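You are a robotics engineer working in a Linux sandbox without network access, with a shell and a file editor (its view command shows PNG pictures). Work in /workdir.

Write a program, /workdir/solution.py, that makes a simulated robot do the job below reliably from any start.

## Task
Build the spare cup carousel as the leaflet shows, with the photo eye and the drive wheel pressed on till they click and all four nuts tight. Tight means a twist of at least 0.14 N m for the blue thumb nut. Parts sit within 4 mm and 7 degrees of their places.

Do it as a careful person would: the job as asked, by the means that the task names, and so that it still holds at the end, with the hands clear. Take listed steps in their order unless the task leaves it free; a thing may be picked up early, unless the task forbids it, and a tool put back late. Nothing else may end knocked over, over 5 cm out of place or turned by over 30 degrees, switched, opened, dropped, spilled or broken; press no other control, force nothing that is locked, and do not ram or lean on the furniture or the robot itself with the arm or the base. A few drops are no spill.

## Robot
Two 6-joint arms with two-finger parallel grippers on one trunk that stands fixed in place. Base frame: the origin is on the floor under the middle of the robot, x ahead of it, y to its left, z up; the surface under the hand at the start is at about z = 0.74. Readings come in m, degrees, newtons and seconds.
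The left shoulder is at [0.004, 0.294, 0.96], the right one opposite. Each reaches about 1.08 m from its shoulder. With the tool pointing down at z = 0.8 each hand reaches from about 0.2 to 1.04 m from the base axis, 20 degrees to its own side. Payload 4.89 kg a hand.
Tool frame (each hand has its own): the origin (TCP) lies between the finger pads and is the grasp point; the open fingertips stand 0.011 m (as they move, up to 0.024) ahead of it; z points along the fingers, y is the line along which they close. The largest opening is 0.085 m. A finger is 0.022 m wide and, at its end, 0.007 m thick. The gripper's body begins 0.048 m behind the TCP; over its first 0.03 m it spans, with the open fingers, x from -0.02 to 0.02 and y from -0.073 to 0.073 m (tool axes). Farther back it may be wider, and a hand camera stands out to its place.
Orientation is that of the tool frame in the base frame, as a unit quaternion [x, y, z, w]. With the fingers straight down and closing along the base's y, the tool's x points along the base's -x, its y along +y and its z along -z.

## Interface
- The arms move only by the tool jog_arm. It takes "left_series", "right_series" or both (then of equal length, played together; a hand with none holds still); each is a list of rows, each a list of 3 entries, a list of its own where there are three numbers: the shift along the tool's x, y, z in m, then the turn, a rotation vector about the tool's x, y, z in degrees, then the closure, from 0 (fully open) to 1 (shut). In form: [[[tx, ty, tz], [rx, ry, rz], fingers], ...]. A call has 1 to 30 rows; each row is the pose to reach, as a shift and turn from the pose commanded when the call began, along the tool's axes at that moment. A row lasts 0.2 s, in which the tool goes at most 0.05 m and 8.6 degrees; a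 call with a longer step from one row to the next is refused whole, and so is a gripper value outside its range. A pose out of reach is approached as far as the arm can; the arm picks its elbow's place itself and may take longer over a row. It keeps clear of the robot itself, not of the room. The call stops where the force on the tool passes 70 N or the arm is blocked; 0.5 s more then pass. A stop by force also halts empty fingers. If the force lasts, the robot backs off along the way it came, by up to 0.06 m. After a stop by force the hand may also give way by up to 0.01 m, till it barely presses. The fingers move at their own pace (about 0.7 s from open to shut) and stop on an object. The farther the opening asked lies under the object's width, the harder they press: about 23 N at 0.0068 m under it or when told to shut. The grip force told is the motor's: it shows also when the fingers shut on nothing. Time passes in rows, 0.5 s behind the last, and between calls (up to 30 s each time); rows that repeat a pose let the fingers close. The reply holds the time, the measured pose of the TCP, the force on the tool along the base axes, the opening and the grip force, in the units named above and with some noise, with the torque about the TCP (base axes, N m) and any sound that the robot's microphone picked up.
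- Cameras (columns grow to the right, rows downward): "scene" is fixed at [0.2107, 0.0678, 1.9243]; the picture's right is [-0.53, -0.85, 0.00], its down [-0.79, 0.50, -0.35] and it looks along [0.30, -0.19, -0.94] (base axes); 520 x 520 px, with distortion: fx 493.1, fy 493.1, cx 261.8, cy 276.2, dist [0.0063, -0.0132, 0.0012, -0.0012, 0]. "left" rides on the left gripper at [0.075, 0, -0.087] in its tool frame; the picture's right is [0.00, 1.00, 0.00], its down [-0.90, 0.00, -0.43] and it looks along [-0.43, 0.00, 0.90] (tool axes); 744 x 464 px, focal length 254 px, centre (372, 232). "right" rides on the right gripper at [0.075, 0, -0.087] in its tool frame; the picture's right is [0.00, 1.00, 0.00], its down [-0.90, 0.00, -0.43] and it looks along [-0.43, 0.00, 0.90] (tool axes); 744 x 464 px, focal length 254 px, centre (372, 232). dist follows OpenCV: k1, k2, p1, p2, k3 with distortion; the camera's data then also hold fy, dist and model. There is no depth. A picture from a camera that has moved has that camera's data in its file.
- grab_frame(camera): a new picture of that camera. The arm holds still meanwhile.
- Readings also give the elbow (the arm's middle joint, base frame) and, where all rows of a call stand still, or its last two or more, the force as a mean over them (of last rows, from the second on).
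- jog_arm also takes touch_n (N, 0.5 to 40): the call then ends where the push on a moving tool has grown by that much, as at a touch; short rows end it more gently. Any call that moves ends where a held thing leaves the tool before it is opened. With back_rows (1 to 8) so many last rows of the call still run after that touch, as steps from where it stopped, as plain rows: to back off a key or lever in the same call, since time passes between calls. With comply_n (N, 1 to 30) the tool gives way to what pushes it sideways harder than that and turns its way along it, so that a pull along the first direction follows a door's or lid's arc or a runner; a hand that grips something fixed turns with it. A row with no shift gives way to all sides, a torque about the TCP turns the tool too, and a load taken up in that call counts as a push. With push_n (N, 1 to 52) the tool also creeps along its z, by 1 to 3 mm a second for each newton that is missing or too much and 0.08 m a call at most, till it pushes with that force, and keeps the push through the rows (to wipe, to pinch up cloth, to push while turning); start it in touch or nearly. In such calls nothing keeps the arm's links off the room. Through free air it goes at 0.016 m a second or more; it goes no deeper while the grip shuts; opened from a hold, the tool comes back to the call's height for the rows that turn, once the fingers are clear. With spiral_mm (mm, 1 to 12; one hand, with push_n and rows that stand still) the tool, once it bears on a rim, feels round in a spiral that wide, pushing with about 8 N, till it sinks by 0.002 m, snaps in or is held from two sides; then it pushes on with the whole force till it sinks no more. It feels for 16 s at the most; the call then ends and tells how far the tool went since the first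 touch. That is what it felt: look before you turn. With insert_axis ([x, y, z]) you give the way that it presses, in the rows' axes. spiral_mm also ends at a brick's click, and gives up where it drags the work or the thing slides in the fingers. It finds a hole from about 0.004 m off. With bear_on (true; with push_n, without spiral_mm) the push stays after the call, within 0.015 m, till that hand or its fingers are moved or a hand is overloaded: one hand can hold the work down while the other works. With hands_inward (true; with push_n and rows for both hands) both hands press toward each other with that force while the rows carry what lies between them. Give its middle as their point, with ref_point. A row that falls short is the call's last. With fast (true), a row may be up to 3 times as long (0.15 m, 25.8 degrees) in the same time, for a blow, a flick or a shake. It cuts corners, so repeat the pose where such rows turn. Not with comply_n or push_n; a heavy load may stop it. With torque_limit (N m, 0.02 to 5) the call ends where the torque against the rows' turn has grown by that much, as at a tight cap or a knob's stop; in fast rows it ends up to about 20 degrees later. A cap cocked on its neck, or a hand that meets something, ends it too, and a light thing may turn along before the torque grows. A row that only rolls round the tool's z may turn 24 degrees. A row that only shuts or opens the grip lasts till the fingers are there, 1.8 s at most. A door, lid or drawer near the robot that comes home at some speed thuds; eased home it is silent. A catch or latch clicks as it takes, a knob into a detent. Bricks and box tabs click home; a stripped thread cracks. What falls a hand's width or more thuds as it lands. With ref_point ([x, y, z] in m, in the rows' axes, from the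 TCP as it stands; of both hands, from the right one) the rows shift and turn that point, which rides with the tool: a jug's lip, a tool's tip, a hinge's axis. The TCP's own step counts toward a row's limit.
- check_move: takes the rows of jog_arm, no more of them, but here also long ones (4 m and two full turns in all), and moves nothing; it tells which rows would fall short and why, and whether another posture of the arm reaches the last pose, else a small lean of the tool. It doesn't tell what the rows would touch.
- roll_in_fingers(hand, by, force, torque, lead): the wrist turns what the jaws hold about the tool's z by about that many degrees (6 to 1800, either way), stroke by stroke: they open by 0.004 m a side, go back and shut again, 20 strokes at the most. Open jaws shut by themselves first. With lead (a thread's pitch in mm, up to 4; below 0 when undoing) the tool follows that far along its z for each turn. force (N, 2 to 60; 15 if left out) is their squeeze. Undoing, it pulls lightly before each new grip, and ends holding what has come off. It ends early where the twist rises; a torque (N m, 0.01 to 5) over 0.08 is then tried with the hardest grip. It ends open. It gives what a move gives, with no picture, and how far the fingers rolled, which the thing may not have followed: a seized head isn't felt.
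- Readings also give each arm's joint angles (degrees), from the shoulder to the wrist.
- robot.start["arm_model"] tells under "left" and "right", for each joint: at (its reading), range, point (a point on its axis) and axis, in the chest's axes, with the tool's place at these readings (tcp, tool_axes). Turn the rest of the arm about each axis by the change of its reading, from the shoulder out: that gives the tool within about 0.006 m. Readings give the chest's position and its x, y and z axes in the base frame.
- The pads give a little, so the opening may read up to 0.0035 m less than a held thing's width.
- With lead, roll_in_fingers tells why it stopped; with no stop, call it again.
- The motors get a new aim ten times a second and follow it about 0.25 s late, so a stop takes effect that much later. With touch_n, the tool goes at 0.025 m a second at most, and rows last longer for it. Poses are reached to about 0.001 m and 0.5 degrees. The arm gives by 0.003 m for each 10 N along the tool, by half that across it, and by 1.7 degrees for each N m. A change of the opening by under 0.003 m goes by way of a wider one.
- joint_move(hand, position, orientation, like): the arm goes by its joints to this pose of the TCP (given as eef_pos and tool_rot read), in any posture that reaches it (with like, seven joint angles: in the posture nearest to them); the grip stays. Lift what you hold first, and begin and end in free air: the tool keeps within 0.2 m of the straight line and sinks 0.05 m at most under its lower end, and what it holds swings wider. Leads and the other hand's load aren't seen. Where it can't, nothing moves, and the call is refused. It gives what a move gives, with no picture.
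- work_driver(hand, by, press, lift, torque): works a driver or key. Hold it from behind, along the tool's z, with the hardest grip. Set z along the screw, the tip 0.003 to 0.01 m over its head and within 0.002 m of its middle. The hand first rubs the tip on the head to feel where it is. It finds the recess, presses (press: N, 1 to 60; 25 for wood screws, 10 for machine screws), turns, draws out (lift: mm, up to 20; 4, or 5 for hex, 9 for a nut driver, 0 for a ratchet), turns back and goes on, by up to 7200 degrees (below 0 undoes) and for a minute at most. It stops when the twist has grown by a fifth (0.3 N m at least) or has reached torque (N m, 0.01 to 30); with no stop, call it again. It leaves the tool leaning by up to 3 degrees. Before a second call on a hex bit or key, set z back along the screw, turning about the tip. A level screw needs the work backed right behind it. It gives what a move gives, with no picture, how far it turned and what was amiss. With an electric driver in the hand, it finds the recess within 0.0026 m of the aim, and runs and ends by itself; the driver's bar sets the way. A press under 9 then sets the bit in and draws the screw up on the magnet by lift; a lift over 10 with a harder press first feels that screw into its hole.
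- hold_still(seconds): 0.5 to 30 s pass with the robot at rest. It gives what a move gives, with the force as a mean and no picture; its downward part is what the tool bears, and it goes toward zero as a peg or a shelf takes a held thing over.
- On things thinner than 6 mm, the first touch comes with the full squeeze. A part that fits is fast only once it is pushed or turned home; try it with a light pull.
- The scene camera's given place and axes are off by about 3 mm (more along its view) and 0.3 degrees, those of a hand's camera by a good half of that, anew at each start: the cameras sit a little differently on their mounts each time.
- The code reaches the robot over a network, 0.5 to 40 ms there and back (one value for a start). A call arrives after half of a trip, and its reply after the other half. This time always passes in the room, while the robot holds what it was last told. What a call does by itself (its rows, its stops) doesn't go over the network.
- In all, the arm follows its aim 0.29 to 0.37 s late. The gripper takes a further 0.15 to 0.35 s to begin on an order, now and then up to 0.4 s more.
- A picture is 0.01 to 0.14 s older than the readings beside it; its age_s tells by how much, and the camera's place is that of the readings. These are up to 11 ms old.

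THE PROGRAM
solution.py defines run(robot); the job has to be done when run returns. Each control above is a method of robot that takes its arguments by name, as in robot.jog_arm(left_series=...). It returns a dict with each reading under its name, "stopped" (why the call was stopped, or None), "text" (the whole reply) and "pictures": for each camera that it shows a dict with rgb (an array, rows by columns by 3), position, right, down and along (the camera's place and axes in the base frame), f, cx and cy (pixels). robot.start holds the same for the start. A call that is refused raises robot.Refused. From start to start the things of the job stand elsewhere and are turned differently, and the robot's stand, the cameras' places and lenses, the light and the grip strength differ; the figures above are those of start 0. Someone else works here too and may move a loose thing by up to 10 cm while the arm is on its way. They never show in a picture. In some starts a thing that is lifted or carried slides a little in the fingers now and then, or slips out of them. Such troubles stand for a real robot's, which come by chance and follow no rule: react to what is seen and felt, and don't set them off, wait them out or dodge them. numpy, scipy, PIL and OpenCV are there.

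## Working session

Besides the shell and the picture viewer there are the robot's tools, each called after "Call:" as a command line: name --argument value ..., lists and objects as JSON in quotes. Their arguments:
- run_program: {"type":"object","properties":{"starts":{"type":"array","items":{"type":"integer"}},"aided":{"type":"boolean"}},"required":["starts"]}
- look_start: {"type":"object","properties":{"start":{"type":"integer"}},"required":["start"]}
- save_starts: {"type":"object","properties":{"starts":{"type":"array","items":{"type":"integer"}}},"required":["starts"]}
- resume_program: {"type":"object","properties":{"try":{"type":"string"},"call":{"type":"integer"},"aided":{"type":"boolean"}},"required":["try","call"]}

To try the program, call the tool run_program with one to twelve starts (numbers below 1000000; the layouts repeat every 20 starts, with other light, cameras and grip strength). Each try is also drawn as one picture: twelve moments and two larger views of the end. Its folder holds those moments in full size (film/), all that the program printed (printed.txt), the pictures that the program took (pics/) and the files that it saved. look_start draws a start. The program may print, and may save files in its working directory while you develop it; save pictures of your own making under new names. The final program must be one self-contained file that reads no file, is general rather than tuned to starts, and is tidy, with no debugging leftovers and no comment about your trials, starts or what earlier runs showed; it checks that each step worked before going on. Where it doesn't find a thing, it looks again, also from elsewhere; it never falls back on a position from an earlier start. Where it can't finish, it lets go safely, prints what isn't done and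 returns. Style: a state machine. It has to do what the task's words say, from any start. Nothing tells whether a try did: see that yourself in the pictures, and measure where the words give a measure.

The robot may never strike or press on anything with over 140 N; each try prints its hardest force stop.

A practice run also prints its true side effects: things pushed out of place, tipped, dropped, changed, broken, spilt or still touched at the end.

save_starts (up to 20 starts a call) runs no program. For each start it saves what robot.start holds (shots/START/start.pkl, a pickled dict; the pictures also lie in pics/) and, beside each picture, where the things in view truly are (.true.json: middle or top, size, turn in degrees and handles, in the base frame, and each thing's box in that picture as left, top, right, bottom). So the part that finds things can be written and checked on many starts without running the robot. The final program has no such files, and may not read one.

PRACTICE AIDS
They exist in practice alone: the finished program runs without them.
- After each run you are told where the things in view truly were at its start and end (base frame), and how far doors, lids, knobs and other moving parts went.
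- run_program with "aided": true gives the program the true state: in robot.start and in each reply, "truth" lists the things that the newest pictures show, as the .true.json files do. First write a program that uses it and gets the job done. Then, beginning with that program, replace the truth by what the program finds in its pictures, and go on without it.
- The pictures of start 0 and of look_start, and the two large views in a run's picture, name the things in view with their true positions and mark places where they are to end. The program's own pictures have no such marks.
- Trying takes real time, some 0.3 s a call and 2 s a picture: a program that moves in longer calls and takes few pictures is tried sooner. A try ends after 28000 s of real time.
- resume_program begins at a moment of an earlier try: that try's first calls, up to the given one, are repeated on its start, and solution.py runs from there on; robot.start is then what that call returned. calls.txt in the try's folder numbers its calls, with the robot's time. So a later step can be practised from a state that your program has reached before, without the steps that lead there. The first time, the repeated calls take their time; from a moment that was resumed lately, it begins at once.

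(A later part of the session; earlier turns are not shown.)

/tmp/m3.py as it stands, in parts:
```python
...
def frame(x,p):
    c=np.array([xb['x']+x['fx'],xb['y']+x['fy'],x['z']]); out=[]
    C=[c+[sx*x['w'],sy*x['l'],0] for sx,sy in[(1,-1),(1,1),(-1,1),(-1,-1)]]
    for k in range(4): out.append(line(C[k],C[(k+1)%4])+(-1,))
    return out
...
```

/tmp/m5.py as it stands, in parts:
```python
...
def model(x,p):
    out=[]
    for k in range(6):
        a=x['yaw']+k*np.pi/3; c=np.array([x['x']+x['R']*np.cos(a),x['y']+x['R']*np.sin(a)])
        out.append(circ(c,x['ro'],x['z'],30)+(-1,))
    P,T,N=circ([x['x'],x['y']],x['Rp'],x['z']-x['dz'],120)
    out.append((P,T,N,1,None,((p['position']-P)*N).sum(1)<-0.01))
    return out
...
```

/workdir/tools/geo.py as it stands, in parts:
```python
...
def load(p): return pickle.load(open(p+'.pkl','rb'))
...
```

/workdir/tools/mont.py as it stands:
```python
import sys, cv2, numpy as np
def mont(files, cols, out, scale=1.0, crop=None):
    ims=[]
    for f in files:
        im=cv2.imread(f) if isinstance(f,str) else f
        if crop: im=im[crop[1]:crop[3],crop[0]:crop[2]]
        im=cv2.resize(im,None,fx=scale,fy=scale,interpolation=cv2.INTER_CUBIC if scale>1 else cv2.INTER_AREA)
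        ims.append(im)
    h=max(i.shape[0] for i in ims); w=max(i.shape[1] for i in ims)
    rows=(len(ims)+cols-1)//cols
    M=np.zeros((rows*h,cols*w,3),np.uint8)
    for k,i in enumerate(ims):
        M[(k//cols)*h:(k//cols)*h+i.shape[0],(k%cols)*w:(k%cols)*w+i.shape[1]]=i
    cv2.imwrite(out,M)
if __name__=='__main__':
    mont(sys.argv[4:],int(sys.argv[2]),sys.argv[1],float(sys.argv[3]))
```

View /workdir/view/a.png

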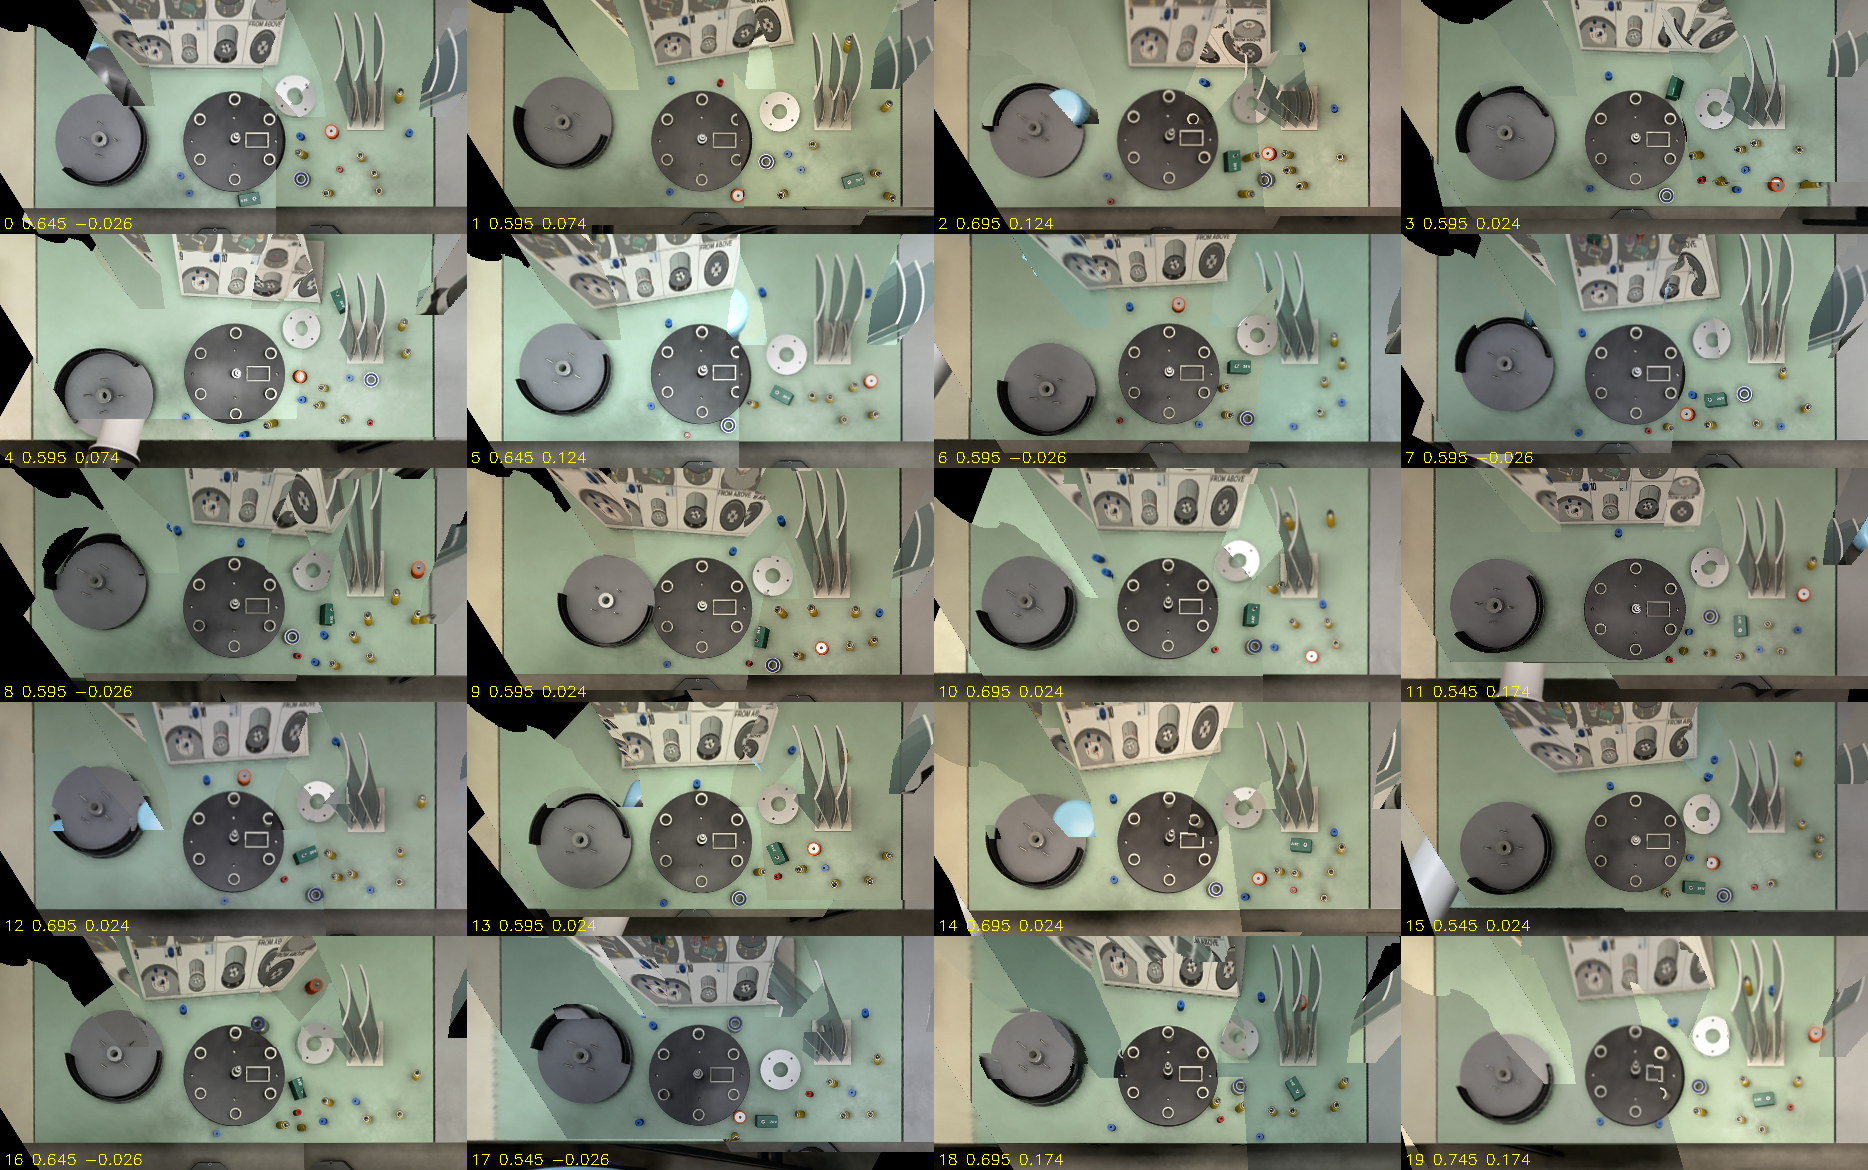

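```bash
mkdir -p /workdir/src; cd /workdir/src; cat > a_head.py <<'E'
"""Builds the spare cup carousel in the order of its leaflet.

Lengths are in metres and angles in degrees.  Places are in the robot's base frame.
"""
from collections import namedtuple
from dataclasses import dataclass, field

import cv2
import numpy as np
from scipy.ndimage import gaussian_filter1d, map_coordinates
from scipy.optimize import least_squares
from scipy.spatial.transform import Rotation

HANDS = ("right", "left")
UP = np.array([0.0, 0.0, 1.0])

# Heights above the floor.
BENCH_Z = 0.740
PLATE_Z = 0.750
FRAME_Z = 0.760
SOCKET_Z = 0.766
SHOULDER_Z = 0.7765
SPINDLE_Z = 0.7935
PIN_Z = 0.8025
DECK_FOOT_Z = 0.779
RACK_Z = 0.745

# The base plate; offsets are in its own axes, from the spindle.
PLATE_R = 0.150
SOCKET_CIRCLE = 0.115
SOCKET_R = 0.0164
FRAME_AT = np.array([0.0, -0.0658])
FRAME_HALF = (0.0217, 0.0337)
BENCH_SPAN = ((-0.21, 0.45), (-0.60, 0.60))
RACK_AT = np.array([0.100, -0.392])
RACK_PITCH = 0.036

# The parts; heights are from a part's foot.
MOTOR_HALF = (0.030, 0.018)
MOTOR_H = 0.020
SHAFT_AT = -0.013
SHAFT_H = 0.034
DECK_R = 0.136
DECK_H = 0.017
BOSS_R = 0.021
BOSS_H = 0.029
BORE_R = 0.011
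STUD_CIRCLE = 0.046
STUD_H = 0.0365
RAIL_R = (0.1213, 0.131)
RAIL_H = 0.037
RING_R = (0.0223, 0.059)
RING_H = 0.012
PANE_R = 0.126
PANE_HALF_T = 0.002
PANE_HALF_ARC = 28.4
PANE_H = 0.160
LEAFLET_HALF_W = 0.212
LEAFLET_LENGTH = 0.302
LEAFLET_LEAN = 30.0


class Failure(Exception):
    """A step did not work."""


# ---------------------------------------------------------------- geometry

def turn(axis, angle):
    return Rotation.from_euler(axis, angle, degrees=True).as_matrix()


def heading(angle):
    """Level unit vector(s) at the given angle(s) from x."""
    a = np.radians(angle)
    return np.stack([np.cos(a), np.sin(a), np.zeros_like(a)], -1)


def bearing_of(vector):
    return float(np.degrees(np.arctan2(vector[1], vector[0])))


def wrap(angle, period=360.0):
    return (angle + period / 2) % period - period / 2


def at_height(point, z):
    return np.array([point[0], point[1], z])


def apart(a, b):
    """Distance of two points as seen from above."""
    return float(np.hypot(a[0] - b[0], a[1] - b[1]))


def unit(vector):
    return vector / np.maximum(np.linalg.norm(vector, axis=-1, keepdims=True), 1e-12)


@dataclass
class Pose:
    """A place and an orientation; a part's pose has its origin in the middle of its foot."""
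    p: np.ndarray
    R: np.ndarray = field(default_factory=lambda: np.eye(3))

    @staticmethod
    def flat(point, yaw=0.0):
        return Pose(np.array(point, float), turn("z", yaw))

    def __matmul__(self, other):
        if isinstance(other, Pose):
            return Pose(self.p + self.R @ other.p, self.R @ other.R)
        return self.p + np.asarray(other, float) @ self.R.T

    def inverse(self):
        return Pose(-self.R.T @ self.p, self.R.T)

    def shifted(self, shift):
        return Pose(self.p + shift, self.R)

    def raised(self, height):
        return self.shifted(UP * height)

    @property
    def yaw(self):
        return bearing_of(self.R[:, 0])

    @property
    def lean(self):
        return float(np.degrees(np.arccos(np.clip(self.R[2, 2], -1, 1))))


def tool_pose(point, yaw=0.0, tilt=0.0):
    """The tool pointing down, its fingers leaning by tilt towards the heading yaw."""
    return Pose(np.array(point, float), turn("z", yaw) @ turn("y", 180.0 - tilt))


def tool_yaw(pose):
    return wrap(bearing_of(pose.R[:, 1]) - 90.0)


def tool_tilt(pose):
    ahead = pose.R[:, 2] @ heading(tool_yaw(pose))
    return float(np.degrees(np.arctan2(ahead, -pose.R[2, 2])))


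def tip_reach(opening):
    """How far the fingertips stand ahead of the TCP."""
    return float(np.interp(opening, [0, 0.021, 0.0426, 0.0595, 0.085],
                           [0.0238, 0.0242, 0.0224, 0.0191, 0.011]))

E
cat > b_view.py <<'E'

# ---------------------------------------------------------------- pictures

BENCH_COLOUR = np.array([150.0, 180.0, 152.0])
CHANNELS = {"grey": (1 / 3, 1 / 3, 1 / 3), "yellow": (1, 0, -1), "blue": (-1, 0, 1),
            "red": (1, -1, 0), "teal": (-1, 1, 0), "ungreen": (0.5, -1, 0.5)}

# Points of an outline with their tangents and outward normals.  The channel falls across the
# outline where sign is 1, rises where it is -1, and may do either where it is 0.
Edge = namedtuple("Edge", "points tangents normals channel sign")


def box_corners(x, y, z):
    return np.array([[a, b, c] for a in x for b in y for c in z], float)


class View:
    """A hand camera's picture, with the error of the camera's mount taken out."""

    def __init__(self, picture, tool, opening, mount):
        self.raw = picture["rgb"]
        self.rgb = self.raw.astype(np.float32)
        self.given = Pose(np.array(picture["position"], float),
                          np.array([picture["right"], picture["down"], picture["along"]], float).T)
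        self.given_f = picture["f"]
        self.centre = np.array([picture["cx"], picture["cy"]]) - 0.5
        self.tool = tool
        self.opening = opening
        self.channels = {}
        self.set_mount(mount)
        self.free = self.clear_of_fingers()

    def set_mount(self, mount):
        self.camera = self.given @ Pose(mount[:3], Rotation.from_rotvec(mount[3:6]).as_matrix())
        self.f = self.given_f * (1 + mount[6])

    def project(self, points):
        local = (np.asarray(points) - self.camera.p) @ self.camera.R
        return self.centre + self.f * local[..., :2] / np.maximum(local[..., 2:], 1e-3)

    def ground(self, pixels, z):
        """The points at height z that the pixels show."""
        xy = (np.asarray(pixels, float) - self.centre) / self.f
        rays = np.concatenate([xy, np.ones_like(xy[..., :1])], -1) @ self.camera.R.T
        return self.camera.p + rays * (z - self.camera.p[2]) / np.minimum(rays[..., 2:], -1e-3)

    def pixel_size(self, point):
        return float((point - self.camera.p) @ self.camera.R[:, 2] / self.f)

    def hull_mask(self, *clouds):
        mask = np.zeros(self.raw.shape[:2], np.uint8)
        for cloud in clouds:
            pixels = np.clip(self.project(cloud), -4000, 4000)
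            cv2.fillConvexPoly(mask, cv2.convexHull(np.round(pixels).astype(np.int32)), 1)
        return mask > 0

    def clear_of_fingers(self):
        half, tip = self.opening / 2, tip_reach(self.opening)
        clouds = [box_corners((-0.03, 0.036), (-0.04, 0.04), (-0.062, -0.052))]
        for side in (-1, 1):
            pad = box_corners((-0.012, 0.0125), (side * (half - 0.0005), side * (half + 0.010)),
                              (tip - 0.04, tip + 0.002))
            knuckle = box_corners((-0.02, 0.021), (side * (half - 0.002), side * (half + 0.028)),
                                  (tip - 0.056, tip - 0.034))
            links = box_corners((-0.02, 0.021), (side * 0.006, side * 0.075), (-0.075, -0.06))
            clouds += [pad, np.vstack([knuckle, links]), np.vstack([pad[pad[:, 2] < tip], knuckle])]
        hidden = self.hull_mask(*[self.tool @ cloud for cloud in clouds])
        return cv2.dilate(hidden.astype(np.uint8), np.ones((5, 5))) == 0

    def balance(self, gains):
        self.rgb = self.raw.astype(np.float32) * gains.astype(np.float32)
        self.channels = {}

    def channel(self, name):
        if name not in self.channels:
            self.channels[name] = self.rgb @ np.array(CHANNELS[name], np.float32)
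        return self.channels[name]

    def lookup(self, image, points):
        """The image's values at the points, and which of the points are in plain view."""
        pixels = np.round(np.clip(self.project(points), -1, 5000)).astype(int)
        rows, columns = self.free.shape
        u, v = np.clip(pixels[..., 0], 0, columns - 1), np.clip(pixels[..., 1], 0, rows - 1)
        return image[v, u], self.free[v, u] & (u == pixels[..., 0]) & (v == pixels[..., 1])

    def from_above(self, image, xs, ys, z):
        """The image laid out on a level grid, and where the grid is in plain view."""
        grid = np.stack(np.broadcast_arrays(xs[:, None], ys[None, :], z), -1)
        pixels = np.clip(self.project(grid), -9, 5000).astype(np.float32)
        laid = cv2.remap(image, pixels, None, cv2.INTER_LINEAR)
        return laid, cv2.remap(self.free.astype(np.uint8), pixels, None, cv2.INTER_NEAREST) > 0

    def trace(self, edge, reach, least):
        """Looks across an expected outline for the real one: found, pixels, normals."""
        pixels = self.project(edge.points)
        along = unit(self.project(edge.points + 1e-4 * edge.tangents) - pixels)
        normals = along[:, ::-1] * [1, -1]
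        outward = self.project(edge.points + 1e-4 * edge.normals) - pixels
        normals *= np.where((normals * outward).sum(1) < 0, -1, 1)[:, None]
        steps = np.arange(-reach - 1, reach + 1.01, 0.25)
        lines = pixels[:, None] + steps[None, :, None] * normals[:, None]
        values = map_coordinates(self.channel(edge.channel), [lines[..., 1], lines[..., 0]],
                                 order=1, mode="nearest")
        fall = gaussian_filter1d(values[:, :-4] - values[:, 4:], 1.5, axis=1)
        fall = fall * edge.sign if edge.sign else np.abs(fall)
        peak = fall[:, 1:-1].argmax(1) + 1
        before, top, after = (fall[np.arange(len(peak)), peak + k] for k in (-1, 0, 1))
        fine = np.clip(0.5 * (before - after) / np.minimum(before - 2 * top + after, -1e-6), -1, 1)
        offsets = steps[2:-2][peak] + 0.25 * fine
        visible = self.lookup(self.free, edge.points)[1]
        found = visible & (top > least) & (top >= before) & (top >= after)
        return found, visible, pixels + offsets[:, None] * normals, normals


def arc(centre, radius, count, channel, sign, start=0.0, end=360.0):
    """A level circle, or a piece of it, as an outline."""
    angles = start + (np.arange(count) + 0.5) * (end - start) / count
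    return Edge(np.asarray(centre, float) + radius * heading(angles), heading(angles + 90),
                heading(angles), channel, sign)


def segment(a, b, normal, count, channel, sign):
    a, b = np.array(a, float), np.array(b, float)
    shares = (np.arange(count)[:, None] + 1.0) / (count + 1)
    return Edge(a + shares * (b - a), np.tile(unit(b - a), (count, 1)),
                np.tile(np.asarray(normal, float), (count, 1)), channel, sign)


def only(edge, keep):
    return Edge(edge.points[keep], edge.tangents[keep], edge.normals[keep], edge.channel, edge.sign)


def facing(edge, eye):
    """How far the eye stands outside the wall under each point of an outline."""
    return ((eye - edge.points) * edge.normals).sum(1)


def placed(edge, pose):
    return Edge(pose @ edge.points, edge.tangents @ pose.R.T, edge.normals @ pose.R.T,
                edge.channel, edge.sign)


def cylinder_outline(eye, radius, low, high, channel, with_top=True):
    """The silhouette of an upright cylinder round the z axis."""
    edges = []
    for z, cap_seen in ((low, eye[2] < low), (high, eye[2] > high))[:1 + with_top]:
        rim = arc([0, 0, z], radius, 48, channel, 1)
        rim = only(rim, (facing(rim, eye) > 0) != cap_seen)
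        axial = UP if z == high else -UP
        edges.append(rim._replace(normals=rim.normals * (1 if cap_seen else 0.2) + axial * (not cap_seen)))
    distance = np.hypot(eye[0], eye[1])
    if distance > 1.5 * radius:
        for side in (-1, 1):
            out = heading(bearing_of(eye) + side * np.degrees(np.arccos(radius / distance)))
            edges.append(segment(radius * out + UP * low, radius * out + UP * high, out,
                                 max(3, int((high - low) / 0.002)), channel, 1))
    return edges


Fit = namedtuple("Fit", "values share")


def fit_outline(views, outline, pose_of, start, spread, reaches=(4, 2.5, 1.5), least=8, adjust=None):
    """Moves a model till its outline lies on the edges in the pictures.

    outline(eye) gives the model's edges as seen from a point in the model's own frame, and
    pose_of(values) the model's pose.  spread tells how far each value may be from its start.
    adjust(values) may change the views.  The result tells what share of the outline fits.
    """
    start, spread = np.array(start, float), np.array(spread, float)
    values, share = start, 0.0
    for reach in reaches:
        pose, marks, expected = pose_of(values), [], 0
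        for view in views:
            parts = []
            for edge in outline(pose.inverse() @ view.camera.p):
                if len(edge.points):
                    found, visible, pixels, normals = view.trace(placed(edge, pose), reach, least)
                    parts.append((edge.points[found], pixels[found], normals[found]))
                    expected += visible.sum()
            marks.append([np.concatenate(column) for column in zip(*parts)])
        count = sum(len(points) for points, _, _ in marks)
        if count < 8:
            return Fit(values, 0.0)

        def misses(scaled):
            trial = start + scaled * spread
            if adjust:
                adjust(trial)
            moved = pose_of(trial)
            errors = [((view.project(moved @ points) - pixels) * normals).sum(1)
                      for view, (points, pixels, normals) in zip(views, marks)]
            return np.concatenate(errors + [0.4 * scaled])

        scaled = least_squares(misses, (values - start) / spread, loss="cauchy",
                               f_scale=0.2 + 0.15 * reach, max_nfev=30).x
        share = float((np.abs(misses(scaled)[:count]) < 0.9).sum() / max(expected, 1))
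        values = start + scaled * spread
    return Fit(values, share)


def fit_flat(views, outline, guess, turnable=False, **options):
    """The pose of a thing that stands level at a known height, and the share that fits."""
    def pose_of(values):
        return Pose.flat(guess.p + [values[0], values[1], 0], guess.yaw + values[2] * turnable)

    fit = fit_outline(views, outline, pose_of, [0, 0, 0], [0.02, 0.02, 20], **options)
    return pose_of(fit.values), fit.share

E
cat > c_base.py <<'E'

# ---------------------------------------------------------------- the base plate

SOCKETS = SOCKET_CIRCLE * heading(np.arange(6) * 60.0)


def base_outline(eye):
    """The base's own frame has its origin on the floor under the spindle."""
    edges = [arc(socket + UP * SOCKET_Z, SOCKET_R, 28, "grey", 1) for socket in SOCKETS]
    rim = arc(UP * PLATE_Z, PLATE_R, 90, "grey", -1)
    return edges + [only(rim, facing(rim, eye) < -0.01)]


def spot_base(views):
    """Looks for the six bright sockets on a dark plate; gives the best pose and its score."""
    step = 0.002
    xs, ys = np.arange(0.15, 1.15, step), np.arange(-0.6, 0.7, step)
    radii = np.hypot(*np.mgrid[-13:14, -13:14]) * step
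    ring = (np.abs(radii - 0.0142) < 0.002).astype(np.float32)
    around = ((radii < 0.009) | ((radii > 0.020) & (radii < 0.025))).astype(np.float32)
    evidence = np.zeros((len(xs), len(ys)), np.float32)
    for view in views:
        grey, seen = view.from_above(view.channel("grey"), xs, ys, SOCKET_Z)
        bright, dark = (cv2.filter2D(grey, -1, kernel / kernel.sum()) for kernel in (ring, around))
        whole = cv2.erode(seen.astype(np.uint8), np.ones((15, 15))) > 0
        evidence = np.maximum(evidence, np.clip((bright - dark) / (bright + 20), 0, 0.35) * whole)
    evidence = cv2.dilate(evidence, np.ones((2, 2)))
    best = (None, 0.0)
    for yaw in np.arange(-20.0, 20.1, 1.0):
        shifts = np.round(SOCKETS @ turn("z", yaw).T / step).astype(int)
        score = sum(np.roll(evidence, (-i, -j), (0, 1)) for i, j, _ in shifts) / (6 * 0.35)
        i, j = np.unravel_index(score.argmax(), score.shape)
        if score[i, j] > best[1]:
            best = (Pose.flat([xs[i], ys[j], 0.0], yaw), float(score[i, j]))
    return best


def fit_mount(views, base):
    """Fits a hand camera's mount and the base's pose to pictures taken from several sides."""
    def pose_of(values):
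        return Pose.flat(base.p + values[:3], base.yaw + values[3])

    def adjust(values):
        for view in views:
            view.set_mount(values[4:])

    spread = [0.02, 0.02, 0.0005, 5] + [0.004] * 3 + [0.006] * 3 + [0.002]
    fit = fit_outline(views, base_outline, pose_of, np.zeros(11), spread, (7, 4, 2.5, 1.5, 1.5), 15, adjust)
    return fit.values[4:], pose_of(fit.values), fit.share

E
cd ..; cat > tools/dev.py <<'E'
import sys,glob,pickle,json,time,os
src=''.join(open(f).read() for f in sorted(glob.glob('/workdir/src/[a-y]_*.py')))
exec(compile(src,'lib','exec'))
sys.path.insert(0,'/workdir/tools')
from mont import mont
def start_views(s):
    d=pickle.load(open(f'/workdir/shots/{s}/start.pkl','rb'))
    return [View(d['pictures'][h],Pose(np.array(d[h+'_eef_pos']),Rotation.from_quat(d[h+'_tool_rot']).as_matrix()),d[h+'_grip_width'],np.zeros(7)) for h in HANDS]
def truth(s):
    T={}
    for c in ['scene','left','right']:
        for t in json.load(open(f'/workdir/shots/{s}/pics/000_{c}.true.json'))['things']: T[(t['name'],tuple(t['centre']))]=t
    return list(T.values())
def true_base(s):
    T=[t for t in truth(s) if 'pane' in t['name']]
    return np.array([T[0]['centre'][0]-0.1,max(t['centre'][1] for t in T)+0.356,0])
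E
cat > /tmp/t1.py <<'E'
exec(open('/workdir/tools/dev.py').read())
for s in range(20):
    t=time.time(); V=start_views(s); b,sc=spot_base(V); b2,sh=fit_flat(V,base_outline,b,True,least=15)
    B=true_base(s)
    cols=[]
    for v in V:
        g,seen=v.from_above(v.rgb,np.arange(B[0]-0.2,B[0]+0.2,0.005),np.arange(B[1]-0.58,B[1]+0.58,0.005),0.74)
        cols.append(np.median(g[seen],0).round())
    print(s,round(sc,2),((b.p-B)*1000).round(1)[:2],b.yaw,round(sh,2),((b2.p-B)*1000).round(1)[:2],round(b2.yaw,2),round(time.time()-t,2),*cols)
v=V[0]; im=v.raw[:,:,::-1].copy(); im[~v.free,2]=120; cv2.imwrite('view/a.png',im)
E
python3 /tmp/t1.py
```

```text
0 1.0 [-3.  0.] -2.0 0.62 [-4.2  1.1] 0.01 0.19 [147. 163. 142.] [145. 162. 147.]
1 1.0 [-1. -2.] -3.0000000000000004 0.71 [-2.9 -2.2] -0.27 0.17 [154. 162. 130.] [126. 138. 114.]
2 1.0 [-1.  0.] -2.0 0.81 [-0.4  0.9] -0.13 0.15 [165. 169. 139.] [127. 131. 113.]
3 1.0 [ 1. -2.] -2.0 0.63 [ 0.2 -1. ] -0.12 0.17 [134. 151. 134.] [120. 132. 112.]
4 1.0 [-1. -4.] -2.0 0.64 [ 1.2 -1.5] 0.0 0.17 [171. 189. 169.] [161. 182. 161.]
5 1.0 [-1.  0.] -2.0 0.97 [-0.8  0.4] 0.09 0.15 [157. 178. 157.] [167. 195. 176.]
6 1.0 [-3. -2.] -2.0 0.82 [ 0.2 -3. ] -0.08 0.15 [136. 161. 145.] [132. 143. 122.]
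7 1.0 [-1.  0.] -2.0 0.63 [-0.5  0. ] 0.03 0.14 [134. 150. 133.] [112. 129. 117.]
8 1.0 [3. 0.] -2.0 0.67 [2.7 0.4] -0.17 0.15 [135. 151. 130.] [102. 117. 100.]
9 1.0 [-1.  0.] -2.0 0.87 [-0.  -1.4] -0.08 0.14 [135. 140. 114.] [137. 149. 124.]
10 1.0 [-3.  0.] -2.0 0.62 [-2.1  0. ] -0.12 0.14 [156. 169. 147.] [141. 155. 132.]
11 1.0 [-3. -2.] -2.0 0.72 [-2.4 -0.2] -0.12 0.15 [130. 138. 117.] [108. 116. 100.]
12 1.0 [-1. -6.] -2.0 0.54 [-0.3 -5.5] -0.14 0.14 [133. 147. 132.] [128. 145. 135.]
13 1.0 [-1.  0.] -1.0 0.51 [-1.  -0.1] -0.06 0.14 [147. 156. 128.] [129. 136. 120.]
14 1.0 [-1.  0.] -2.0 0.99 [-1.5 -0.2] 0.12 0.14 [152. 162. 135.] [168. 178. 146.]
15 1.0 [1. 0.] -2.0 0.64 [ 1.5 -1.5] 0.02 0.15 [129. 141. 123.] [119. 129. 107.]
16 1.0 [-1.  0.] -2.0 0.94 [0.4 0.5] -0.01 0.15 [149. 165. 140.] [124. 142. 122.]
17 1.0 [3. 2.] -2.0 0.89 [2.8 3.5] 0.07 0.16 [135. 154. 142.] [106. 124. 115.]
18 1.0 [-1.  0.] -2.0 0.52 [-1.4 -0.5] -0.06 0.16 [115. 136. 121.] [152. 169. 143.]
19 1.0 [-1.  2.] -2.0 0.55 [-0.1  0.3] 0.05 0.15 [181. 194. 162.] [146. 156. 134.]
```

View /workdir/view/a.png

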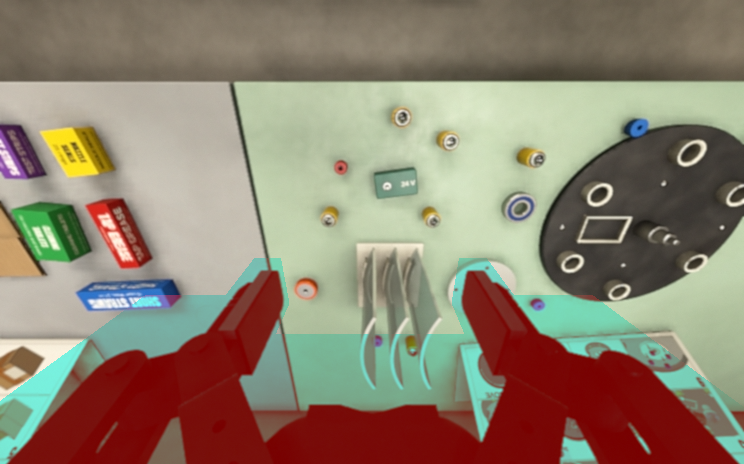

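```bash
cd /workdir/src; sed -i 's/BENCH_COLOUR = np.array(\[150.0, 180.0, 152.0\])/BENCH_COLOUR = np.array([144.0, 160.0, 140.0])/' b_view.py
cat > g_arm.py <<'E'

# ---------------------------------------------------------------- the arms

FULL_OPENING = 0.085
ROLL_LIMIT = 169.0
CAMERA_AT = np.array([0.075, 0.0, -0.087])


def hand_spheres(opening):
    """Spheres (x, y, z, radius in the tool's axes) that cover the gripper and its camera."""
    half, tip = opening / 2, tip_reach(opening)
    spheres = [(0, 0, -0.088, 0.040), (0, 0, -0.125, 0.043), (0, 0, -0.16, 0.044), (0, 0, -0.20, 0.046),
               (0, 0, -0.242, 0.055), (0.080, -0.008, -0.099, 0.028), (0.080, 0.008, -0.099, 0.028),
               (0.05, 0, -0.125, 0.025)]
    for side in (-1, 1):
        for x in (-1, 0, 1):
            spheres += [(x * 0.0075, side * (half + 0.0037), tip - 0.004, 0.004),
                        (x * 0.007, side * (half + 0.0045), tip - 0.012, 0.005),
                        (x * 0.006, side * (half + 0.006), tip - 0.022, 0.0065),
                        (x * 0.005, side * (half + 0.008), tip - 0.033, 0.009)]
        for x in (-1, 1):
            spheres += [(x * 0.006, side * (half + 0.015), tip - 0.048, 0.014),
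                        (x * 0.006, side * (0.036 + 0.5 * half), -0.05, 0.015),
                        (x * 0.006, side * (0.042 + 0.35 * half), -0.072, 0.016)]
    return np.array(spheres)


class Linkage:
    """Where an arm's wrist and forearm are for a pose of its tool."""

    def __init__(self, model, chest):
        points = chest @ model["point"]
        axes = np.array(model["axis"]) @ chest.R.T
        side, tcp = axes[1], chest @ model["tcp"]
        self.root = at_height(points[0], points[1][2])
        self.offset = (points[6] - points[0]) @ side
        self.upper = np.linalg.norm(np.cross(points[3] - points[1], side))
        self.fore = np.linalg.norm(np.cross(points[4] - points[3], side))
        self.wrist = abs((points[6] - points[4]) @ axes[5])
        self.hand = abs((tcp - points[5]) @ chest.R @ np.array(model["tool_axes"])[2])

    def solve(self, tool):
        """The reach to spare, the last joint's angle, and spheres that cover wrist and forearm."""
        along = tool.R[:, 2]
        centre = tool.p - self.hand * along
        radial = max(apart(centre, self.root), 0.2)
        swing = bearing_of(centre - self.root) - np.degrees(np.arcsin(self.offset / radial))
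        side = heading(swing + 90.0)
        ahead = unit(np.cross(along, side))
        roll = np.degrees(np.arctan2(np.cross(tool.R[:, 0], ahead) @ -along, -ahead @ tool.R[:, 0]))
        inner = centre - self.wrist * ahead
        end = inner - self.offset * side
        span = np.linalg.norm(end - self.root)
        spare = min(self.upper + self.fore - 0.008 - span, span - 0.16)
        chord = (end - self.root) / span
        bend = np.arccos(np.clip((self.fore ** 2 + span ** 2 - self.upper ** 2) / (2 * self.fore * span), -1, 1))
        to_elbow = -np.cos(bend) * chord + np.sin(bend) * np.cross(chord, side)
        centres = [inner, (inner + end) / 2] + [end + to_elbow * s for s in (0, 0.06, 0.12, 0.2, 0.28)]
        return spare, roll, np.column_stack([centres, np.full(len(centres), 0.052)])

    def free_yaw(self, tool):
        """The tool's yaw, counted so that the last joint never passes its stop between two poses."""
        middle = bearing_of(tool.p - self.root) - self.solve(tool)[1]
        return middle + wrap(tool_yaw(tool) - middle)


class Arm:
    """One arm with its gripper and its camera."""

    def __init__(self, link, name):
        self.link = link
        self.name = name
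        start = link.reply
        chest = Pose(np.array(start["chest position"]), np.array(start["chest axes"]).T)
        self.linkage = Linkage(start["arm_model"][name], chest)
        self.closure = float(np.clip(1 - self.opening / FULL_OPENING, 0, 1))
        self.mount = np.zeros(7)
        self.gains = np.ones(3)
        self.base = None
        self.load = None

    def reading(self, what):
        return self.link.reply[f"{self.name}_{what}"]

    @property
    def tool(self):
        return Pose(np.array(self.reading("eef_pos")), Rotation.from_quat(self.reading("tool_rot")).as_matrix())

    @property
    def opening(self):
        return self.reading("grip_width")

    @property
    def force(self):
        return np.array(self.reading("ft_force"))

    def view_of(self, reply):
        return View(reply["pictures"][self.name], self.tool, self.opening, self.mount)

    def play(self, poses, **options):
        """Moves the tool through the poses, one a row; gives the reason if it was stopped."""
        while poses:
            here, rows = self.tool.inverse(), []
            for pose in poses[:30]:
                step = here @ pose
                rotation = Rotation.from_matrix(step.R).as_rotvec(degrees=True)
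                if np.linalg.norm(rotation) > 160 and rows:
                    break
                rows.append([step.p.tolist(), rotation.tolist(), self.closure])
            poses = poses[len(rows):]
            stopped = self.link.call("jog_arm", **{f"{self.name}_series": rows}, **options)["stopped"]
            if stopped:
                return stopped
        return None

    def line(self, start, goal, step):
        """Poses on the straight way from start to goal, turning the way the wrist allows."""
        yaws = [self.linkage.free_yaw(pose) for pose in (start, goal)]
        tilts = [tool_tilt(pose) for pose in (start, goal)]
        angle = np.hypot(yaws[1] - yaws[0], tilts[1] - tilts[0])
        count = int(max(np.linalg.norm(goal.p - start.p) / step, angle / 7.5)) + 1
        shares = np.arange(1, count) / count
        return [tool_pose(start.p + s * (goal.p - start.p), np.interp(s, [0, 1], yaws),
                          np.interp(s, [0, 1], tilts)) for s in shares] + [goal]

    def move(self, goal, step=0.02, rest=0, **options):
        return self.play(self.line(self.tool, goal, step) + [goal] * rest, **options)

    def set_opening(self, opening):
        self.closure = float(np.clip(1 - opening / FULL_OPENING, 0, 1))
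        return self.play([self.tool] * 2)


class Link:
    """The robot's controls, with its latest reply."""

    def __init__(self, robot):
        self.robot = robot
        self.reply = robot.start

    def call(self, control, **arguments):
        try:
            self.reply = getattr(self.robot, control)(**arguments)
        except self.robot.Refused as refusal:
            raise Failure(f"{control} was refused: {refusal}") from refusal
        return self.reply

E
cd ..; cat > /tmp/t2.py <<'E'
exec(open('/workdir/tools/dev.py').read())
class Rb: start=pickle.load(open('shots/0/start.pkl','rb'))
L=Link(Rb)
for h in HANDS:
    a=Arm(L,h); k=a.linkage; print(vars(k)); print(k.solve(a.tool), a.reading('joint angles'), a.reading('elbow'))
    for yaw in(0,90,170,-170): t=tool_pose(a.tool.p,yaw,10); print(yaw,k.solve(t)[:2],k.free_yaw(t),tool_yaw(t),tool_tilt(t))
print(tool_pose([0,0,0],0,30).R)
E
python3 /tmp/t2.py
cat > tools/build.sh <<'E'
#!/bin/bash
# build.sh [extra.py]
cd /workdir; cat src/[a-y]_*.py > solution.py; if [ -n "$1" ]; then cat "$@" >> solution.py; else cat src/z_run.py >> solution.py; fi
python3 -m py_compile solution.py && wc -l solution.py
E
chmod +x tools/build.sh
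cat > /tmp/e1.py <<'E'
import pickle
def save(v,name):
    ok,b=cv2.imencode('.png',v.raw)
    pickle.dump(dict(png=b,given=(v.given.p,v.given.R),f=v.given_f,centre=v.centre,tool=(v.tool.p,v.tool.R),opening=v.opening),open(name+'.pkl','wb'))
def run(robot):
    L=Link(robot); A={h:Arm(L,h) for h in HANDS}
    base,sc=spot_base([A[h].view_of(robot.start) for h in HANDS]); B=base.p
    def pic(a,name):
        v=a.view_of(L.call('grab_frame',camera=a.name)); save(v,name); return v
    park={'right':tool_pose([0.4,-0.52,1.05],0),'left':tool_pose([0.4,0.52,1.05],0)}
    A['left'].move(park['left'],0.04)
    for h in HANDS:
        a=A[h]; V=[]
        spots=[(0.0,-0.40,1.0,-12),(0.20,-0.42,1.0,-8)] if h=='right' else [(0.0,0.33,1.0,-12)]
        for i,(dx,dy,z,t) in enumerate(spots):
            g=tool_pose(B+[dx,dy,z],0,t)
            while a.linkage.solve(g)[0]<0: g=g.shifted(-0.01*unit(at_height(g.p-a.linkage.root,0)))
            a.move(g,0.04,rest=1); pic(a,f'{h}_s{i}')
        c=B-0.02*unit(at_height(B-a.linkage.root,0))
        for i,(yaw,z) in enumerate([(-100,0.90),(0,0.96),(100,0.90)]):
            yaw+=bearing_of(B-a.linkage.root)
            g=tool_pose(at_height(c,z),yaw,0)
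            while a.linkage.solve(g)[0]<0: g=g.shifted(-0.01*unit(at_height(g.p-a.linkage.root,0)))
            if i==0: a.move(tool_pose(at_height(g.p,1.0)-[0.04,0,0],yaw,0),0.04)
            a.move(g,0.04,rest=1); V.append(pic(a,f'{h}_c{i}'))
        m,b,sh=fit_mount(V,Pose.flat(base.p,0)); print(h,(m*1000).round(1),b.p.round(4),round(b.yaw,2),round(sh,2))
        a.move(tool_pose(at_height(c,1.02)-[0.1,0,0],yaw-100,0),0.04)
        a.move(park[h],0.04)
E
tools/build.sh /tmp/e1.py
```

```text
{'root': array([ 0.06  , -0.4202,  0.9602]), 'offset': np.float64(0.13395096), 'upper': np.float64(0.42500818243939203), 'fore': np.float64(0.3920449845314086), 'wrist': np.float64(0.10000207000000005), 'hand': np.float64(0.24209999999999998)}
(np.float64(0.30776125589156955), np.float64(18.464904052162193), array([[ 0.46084625, -0.41282697,  1.2896    ,  0.052     ],
       [ 0.43963353, -0.47635441,  1.2896    ,  0.052     ],
       [ 0.41842081, -0.53988185,  1.2896    ,  0.052     ],
       [ 0.36322777, -0.5214521 ,  1.30423124,  0.052     ],
       [ 0.30803474, -0.50302236,  1.31886249,  0.052     ],
       [ 0.23444402, -0.47844936,  1.33837081,  0.052     ],
       [ 0.16085331, -0.45387637,  1.35787914,  0.052     ]])) [-18.5, -0.3, 0.0, 104.4, 104.1, 90.0, -18.5] [0.0571, -0.4094, 1.3836]
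0 (np.float64(0.2963500451453025), np.float64(19.931556659071234)) 1.4210854715202004e-14 0.0 9.999999999999995
90 (np.float64(0.3024586455268038), np.float64(113.47716291212886)) -270.0 90.0 9.999999999999995
170 (np.float64(0.2648332831408652), np.float64(-172.33343083417589)) 170.0 170.0 9.999999999999995
-170 (np.float64(0.2665686216457338), np.float64(-154.09903809465243)) 190.0 -170.0 9.999999999999995
{'root': array([0.06  , 0.4198, 0.9602]), 'offset': np.float64(-0.13399116), 'upper': np.float64(0.4249758746511149), 'fore': np.float64(0.3919565509685461), 'wrist': np.float64(0.10001066000000003), 'hand': np.float64(0.24200405)}
(np.float64(0.17813657833555607), np.float64(23.870409164916413), array([[0.46654394, 0.09337125, 1.33970405, 0.052     ],
       [0.493655  , 0.15463623, 1.33970405, 0.052     ],
       [0.52076606, 0.21590122, 1.33970405, 0.052     ],
       [0.46606089, 0.24010942, 1.34431995, 0.052     ],
       [0.41135571, 0.26431763, 1.34893585, 0.052     ],
       [0.33841547, 0.29659523, 1.35509039, 0.052     ],
       [0.26547524, 0.32887284, 1.36124493, 0.052     ]])) [23.9, 15.4, 0.0, 78.9, 94.4, 90.0, 23.9] [0.1624, 0.3683, 1.3727]
0 (np.float64(0.216077453754688), np.float64(25.2469305690846)) 1.4210854715202004e-14 0.0 9.999999999999995
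90 (np.float64(0.1540005389088407), np.float64(117.74875863942032)) -270.0 90.0 9.999999999999995
170 (np.float64(0.1378909399667373), np.float64(-167.21690011542046)) 170.0 170.0 9.999999999999995
-170 (np.float64(0.1461915146504893), np.float64(-148.6287506159991)) 189.99999999999997 -170.0 9.999999999999995
[[-0.8660254  0.         0.5      ]
 [ 0.         1.         0.       ]
 [-0.5        0.        -0.8660254]]
585 solution.py
```

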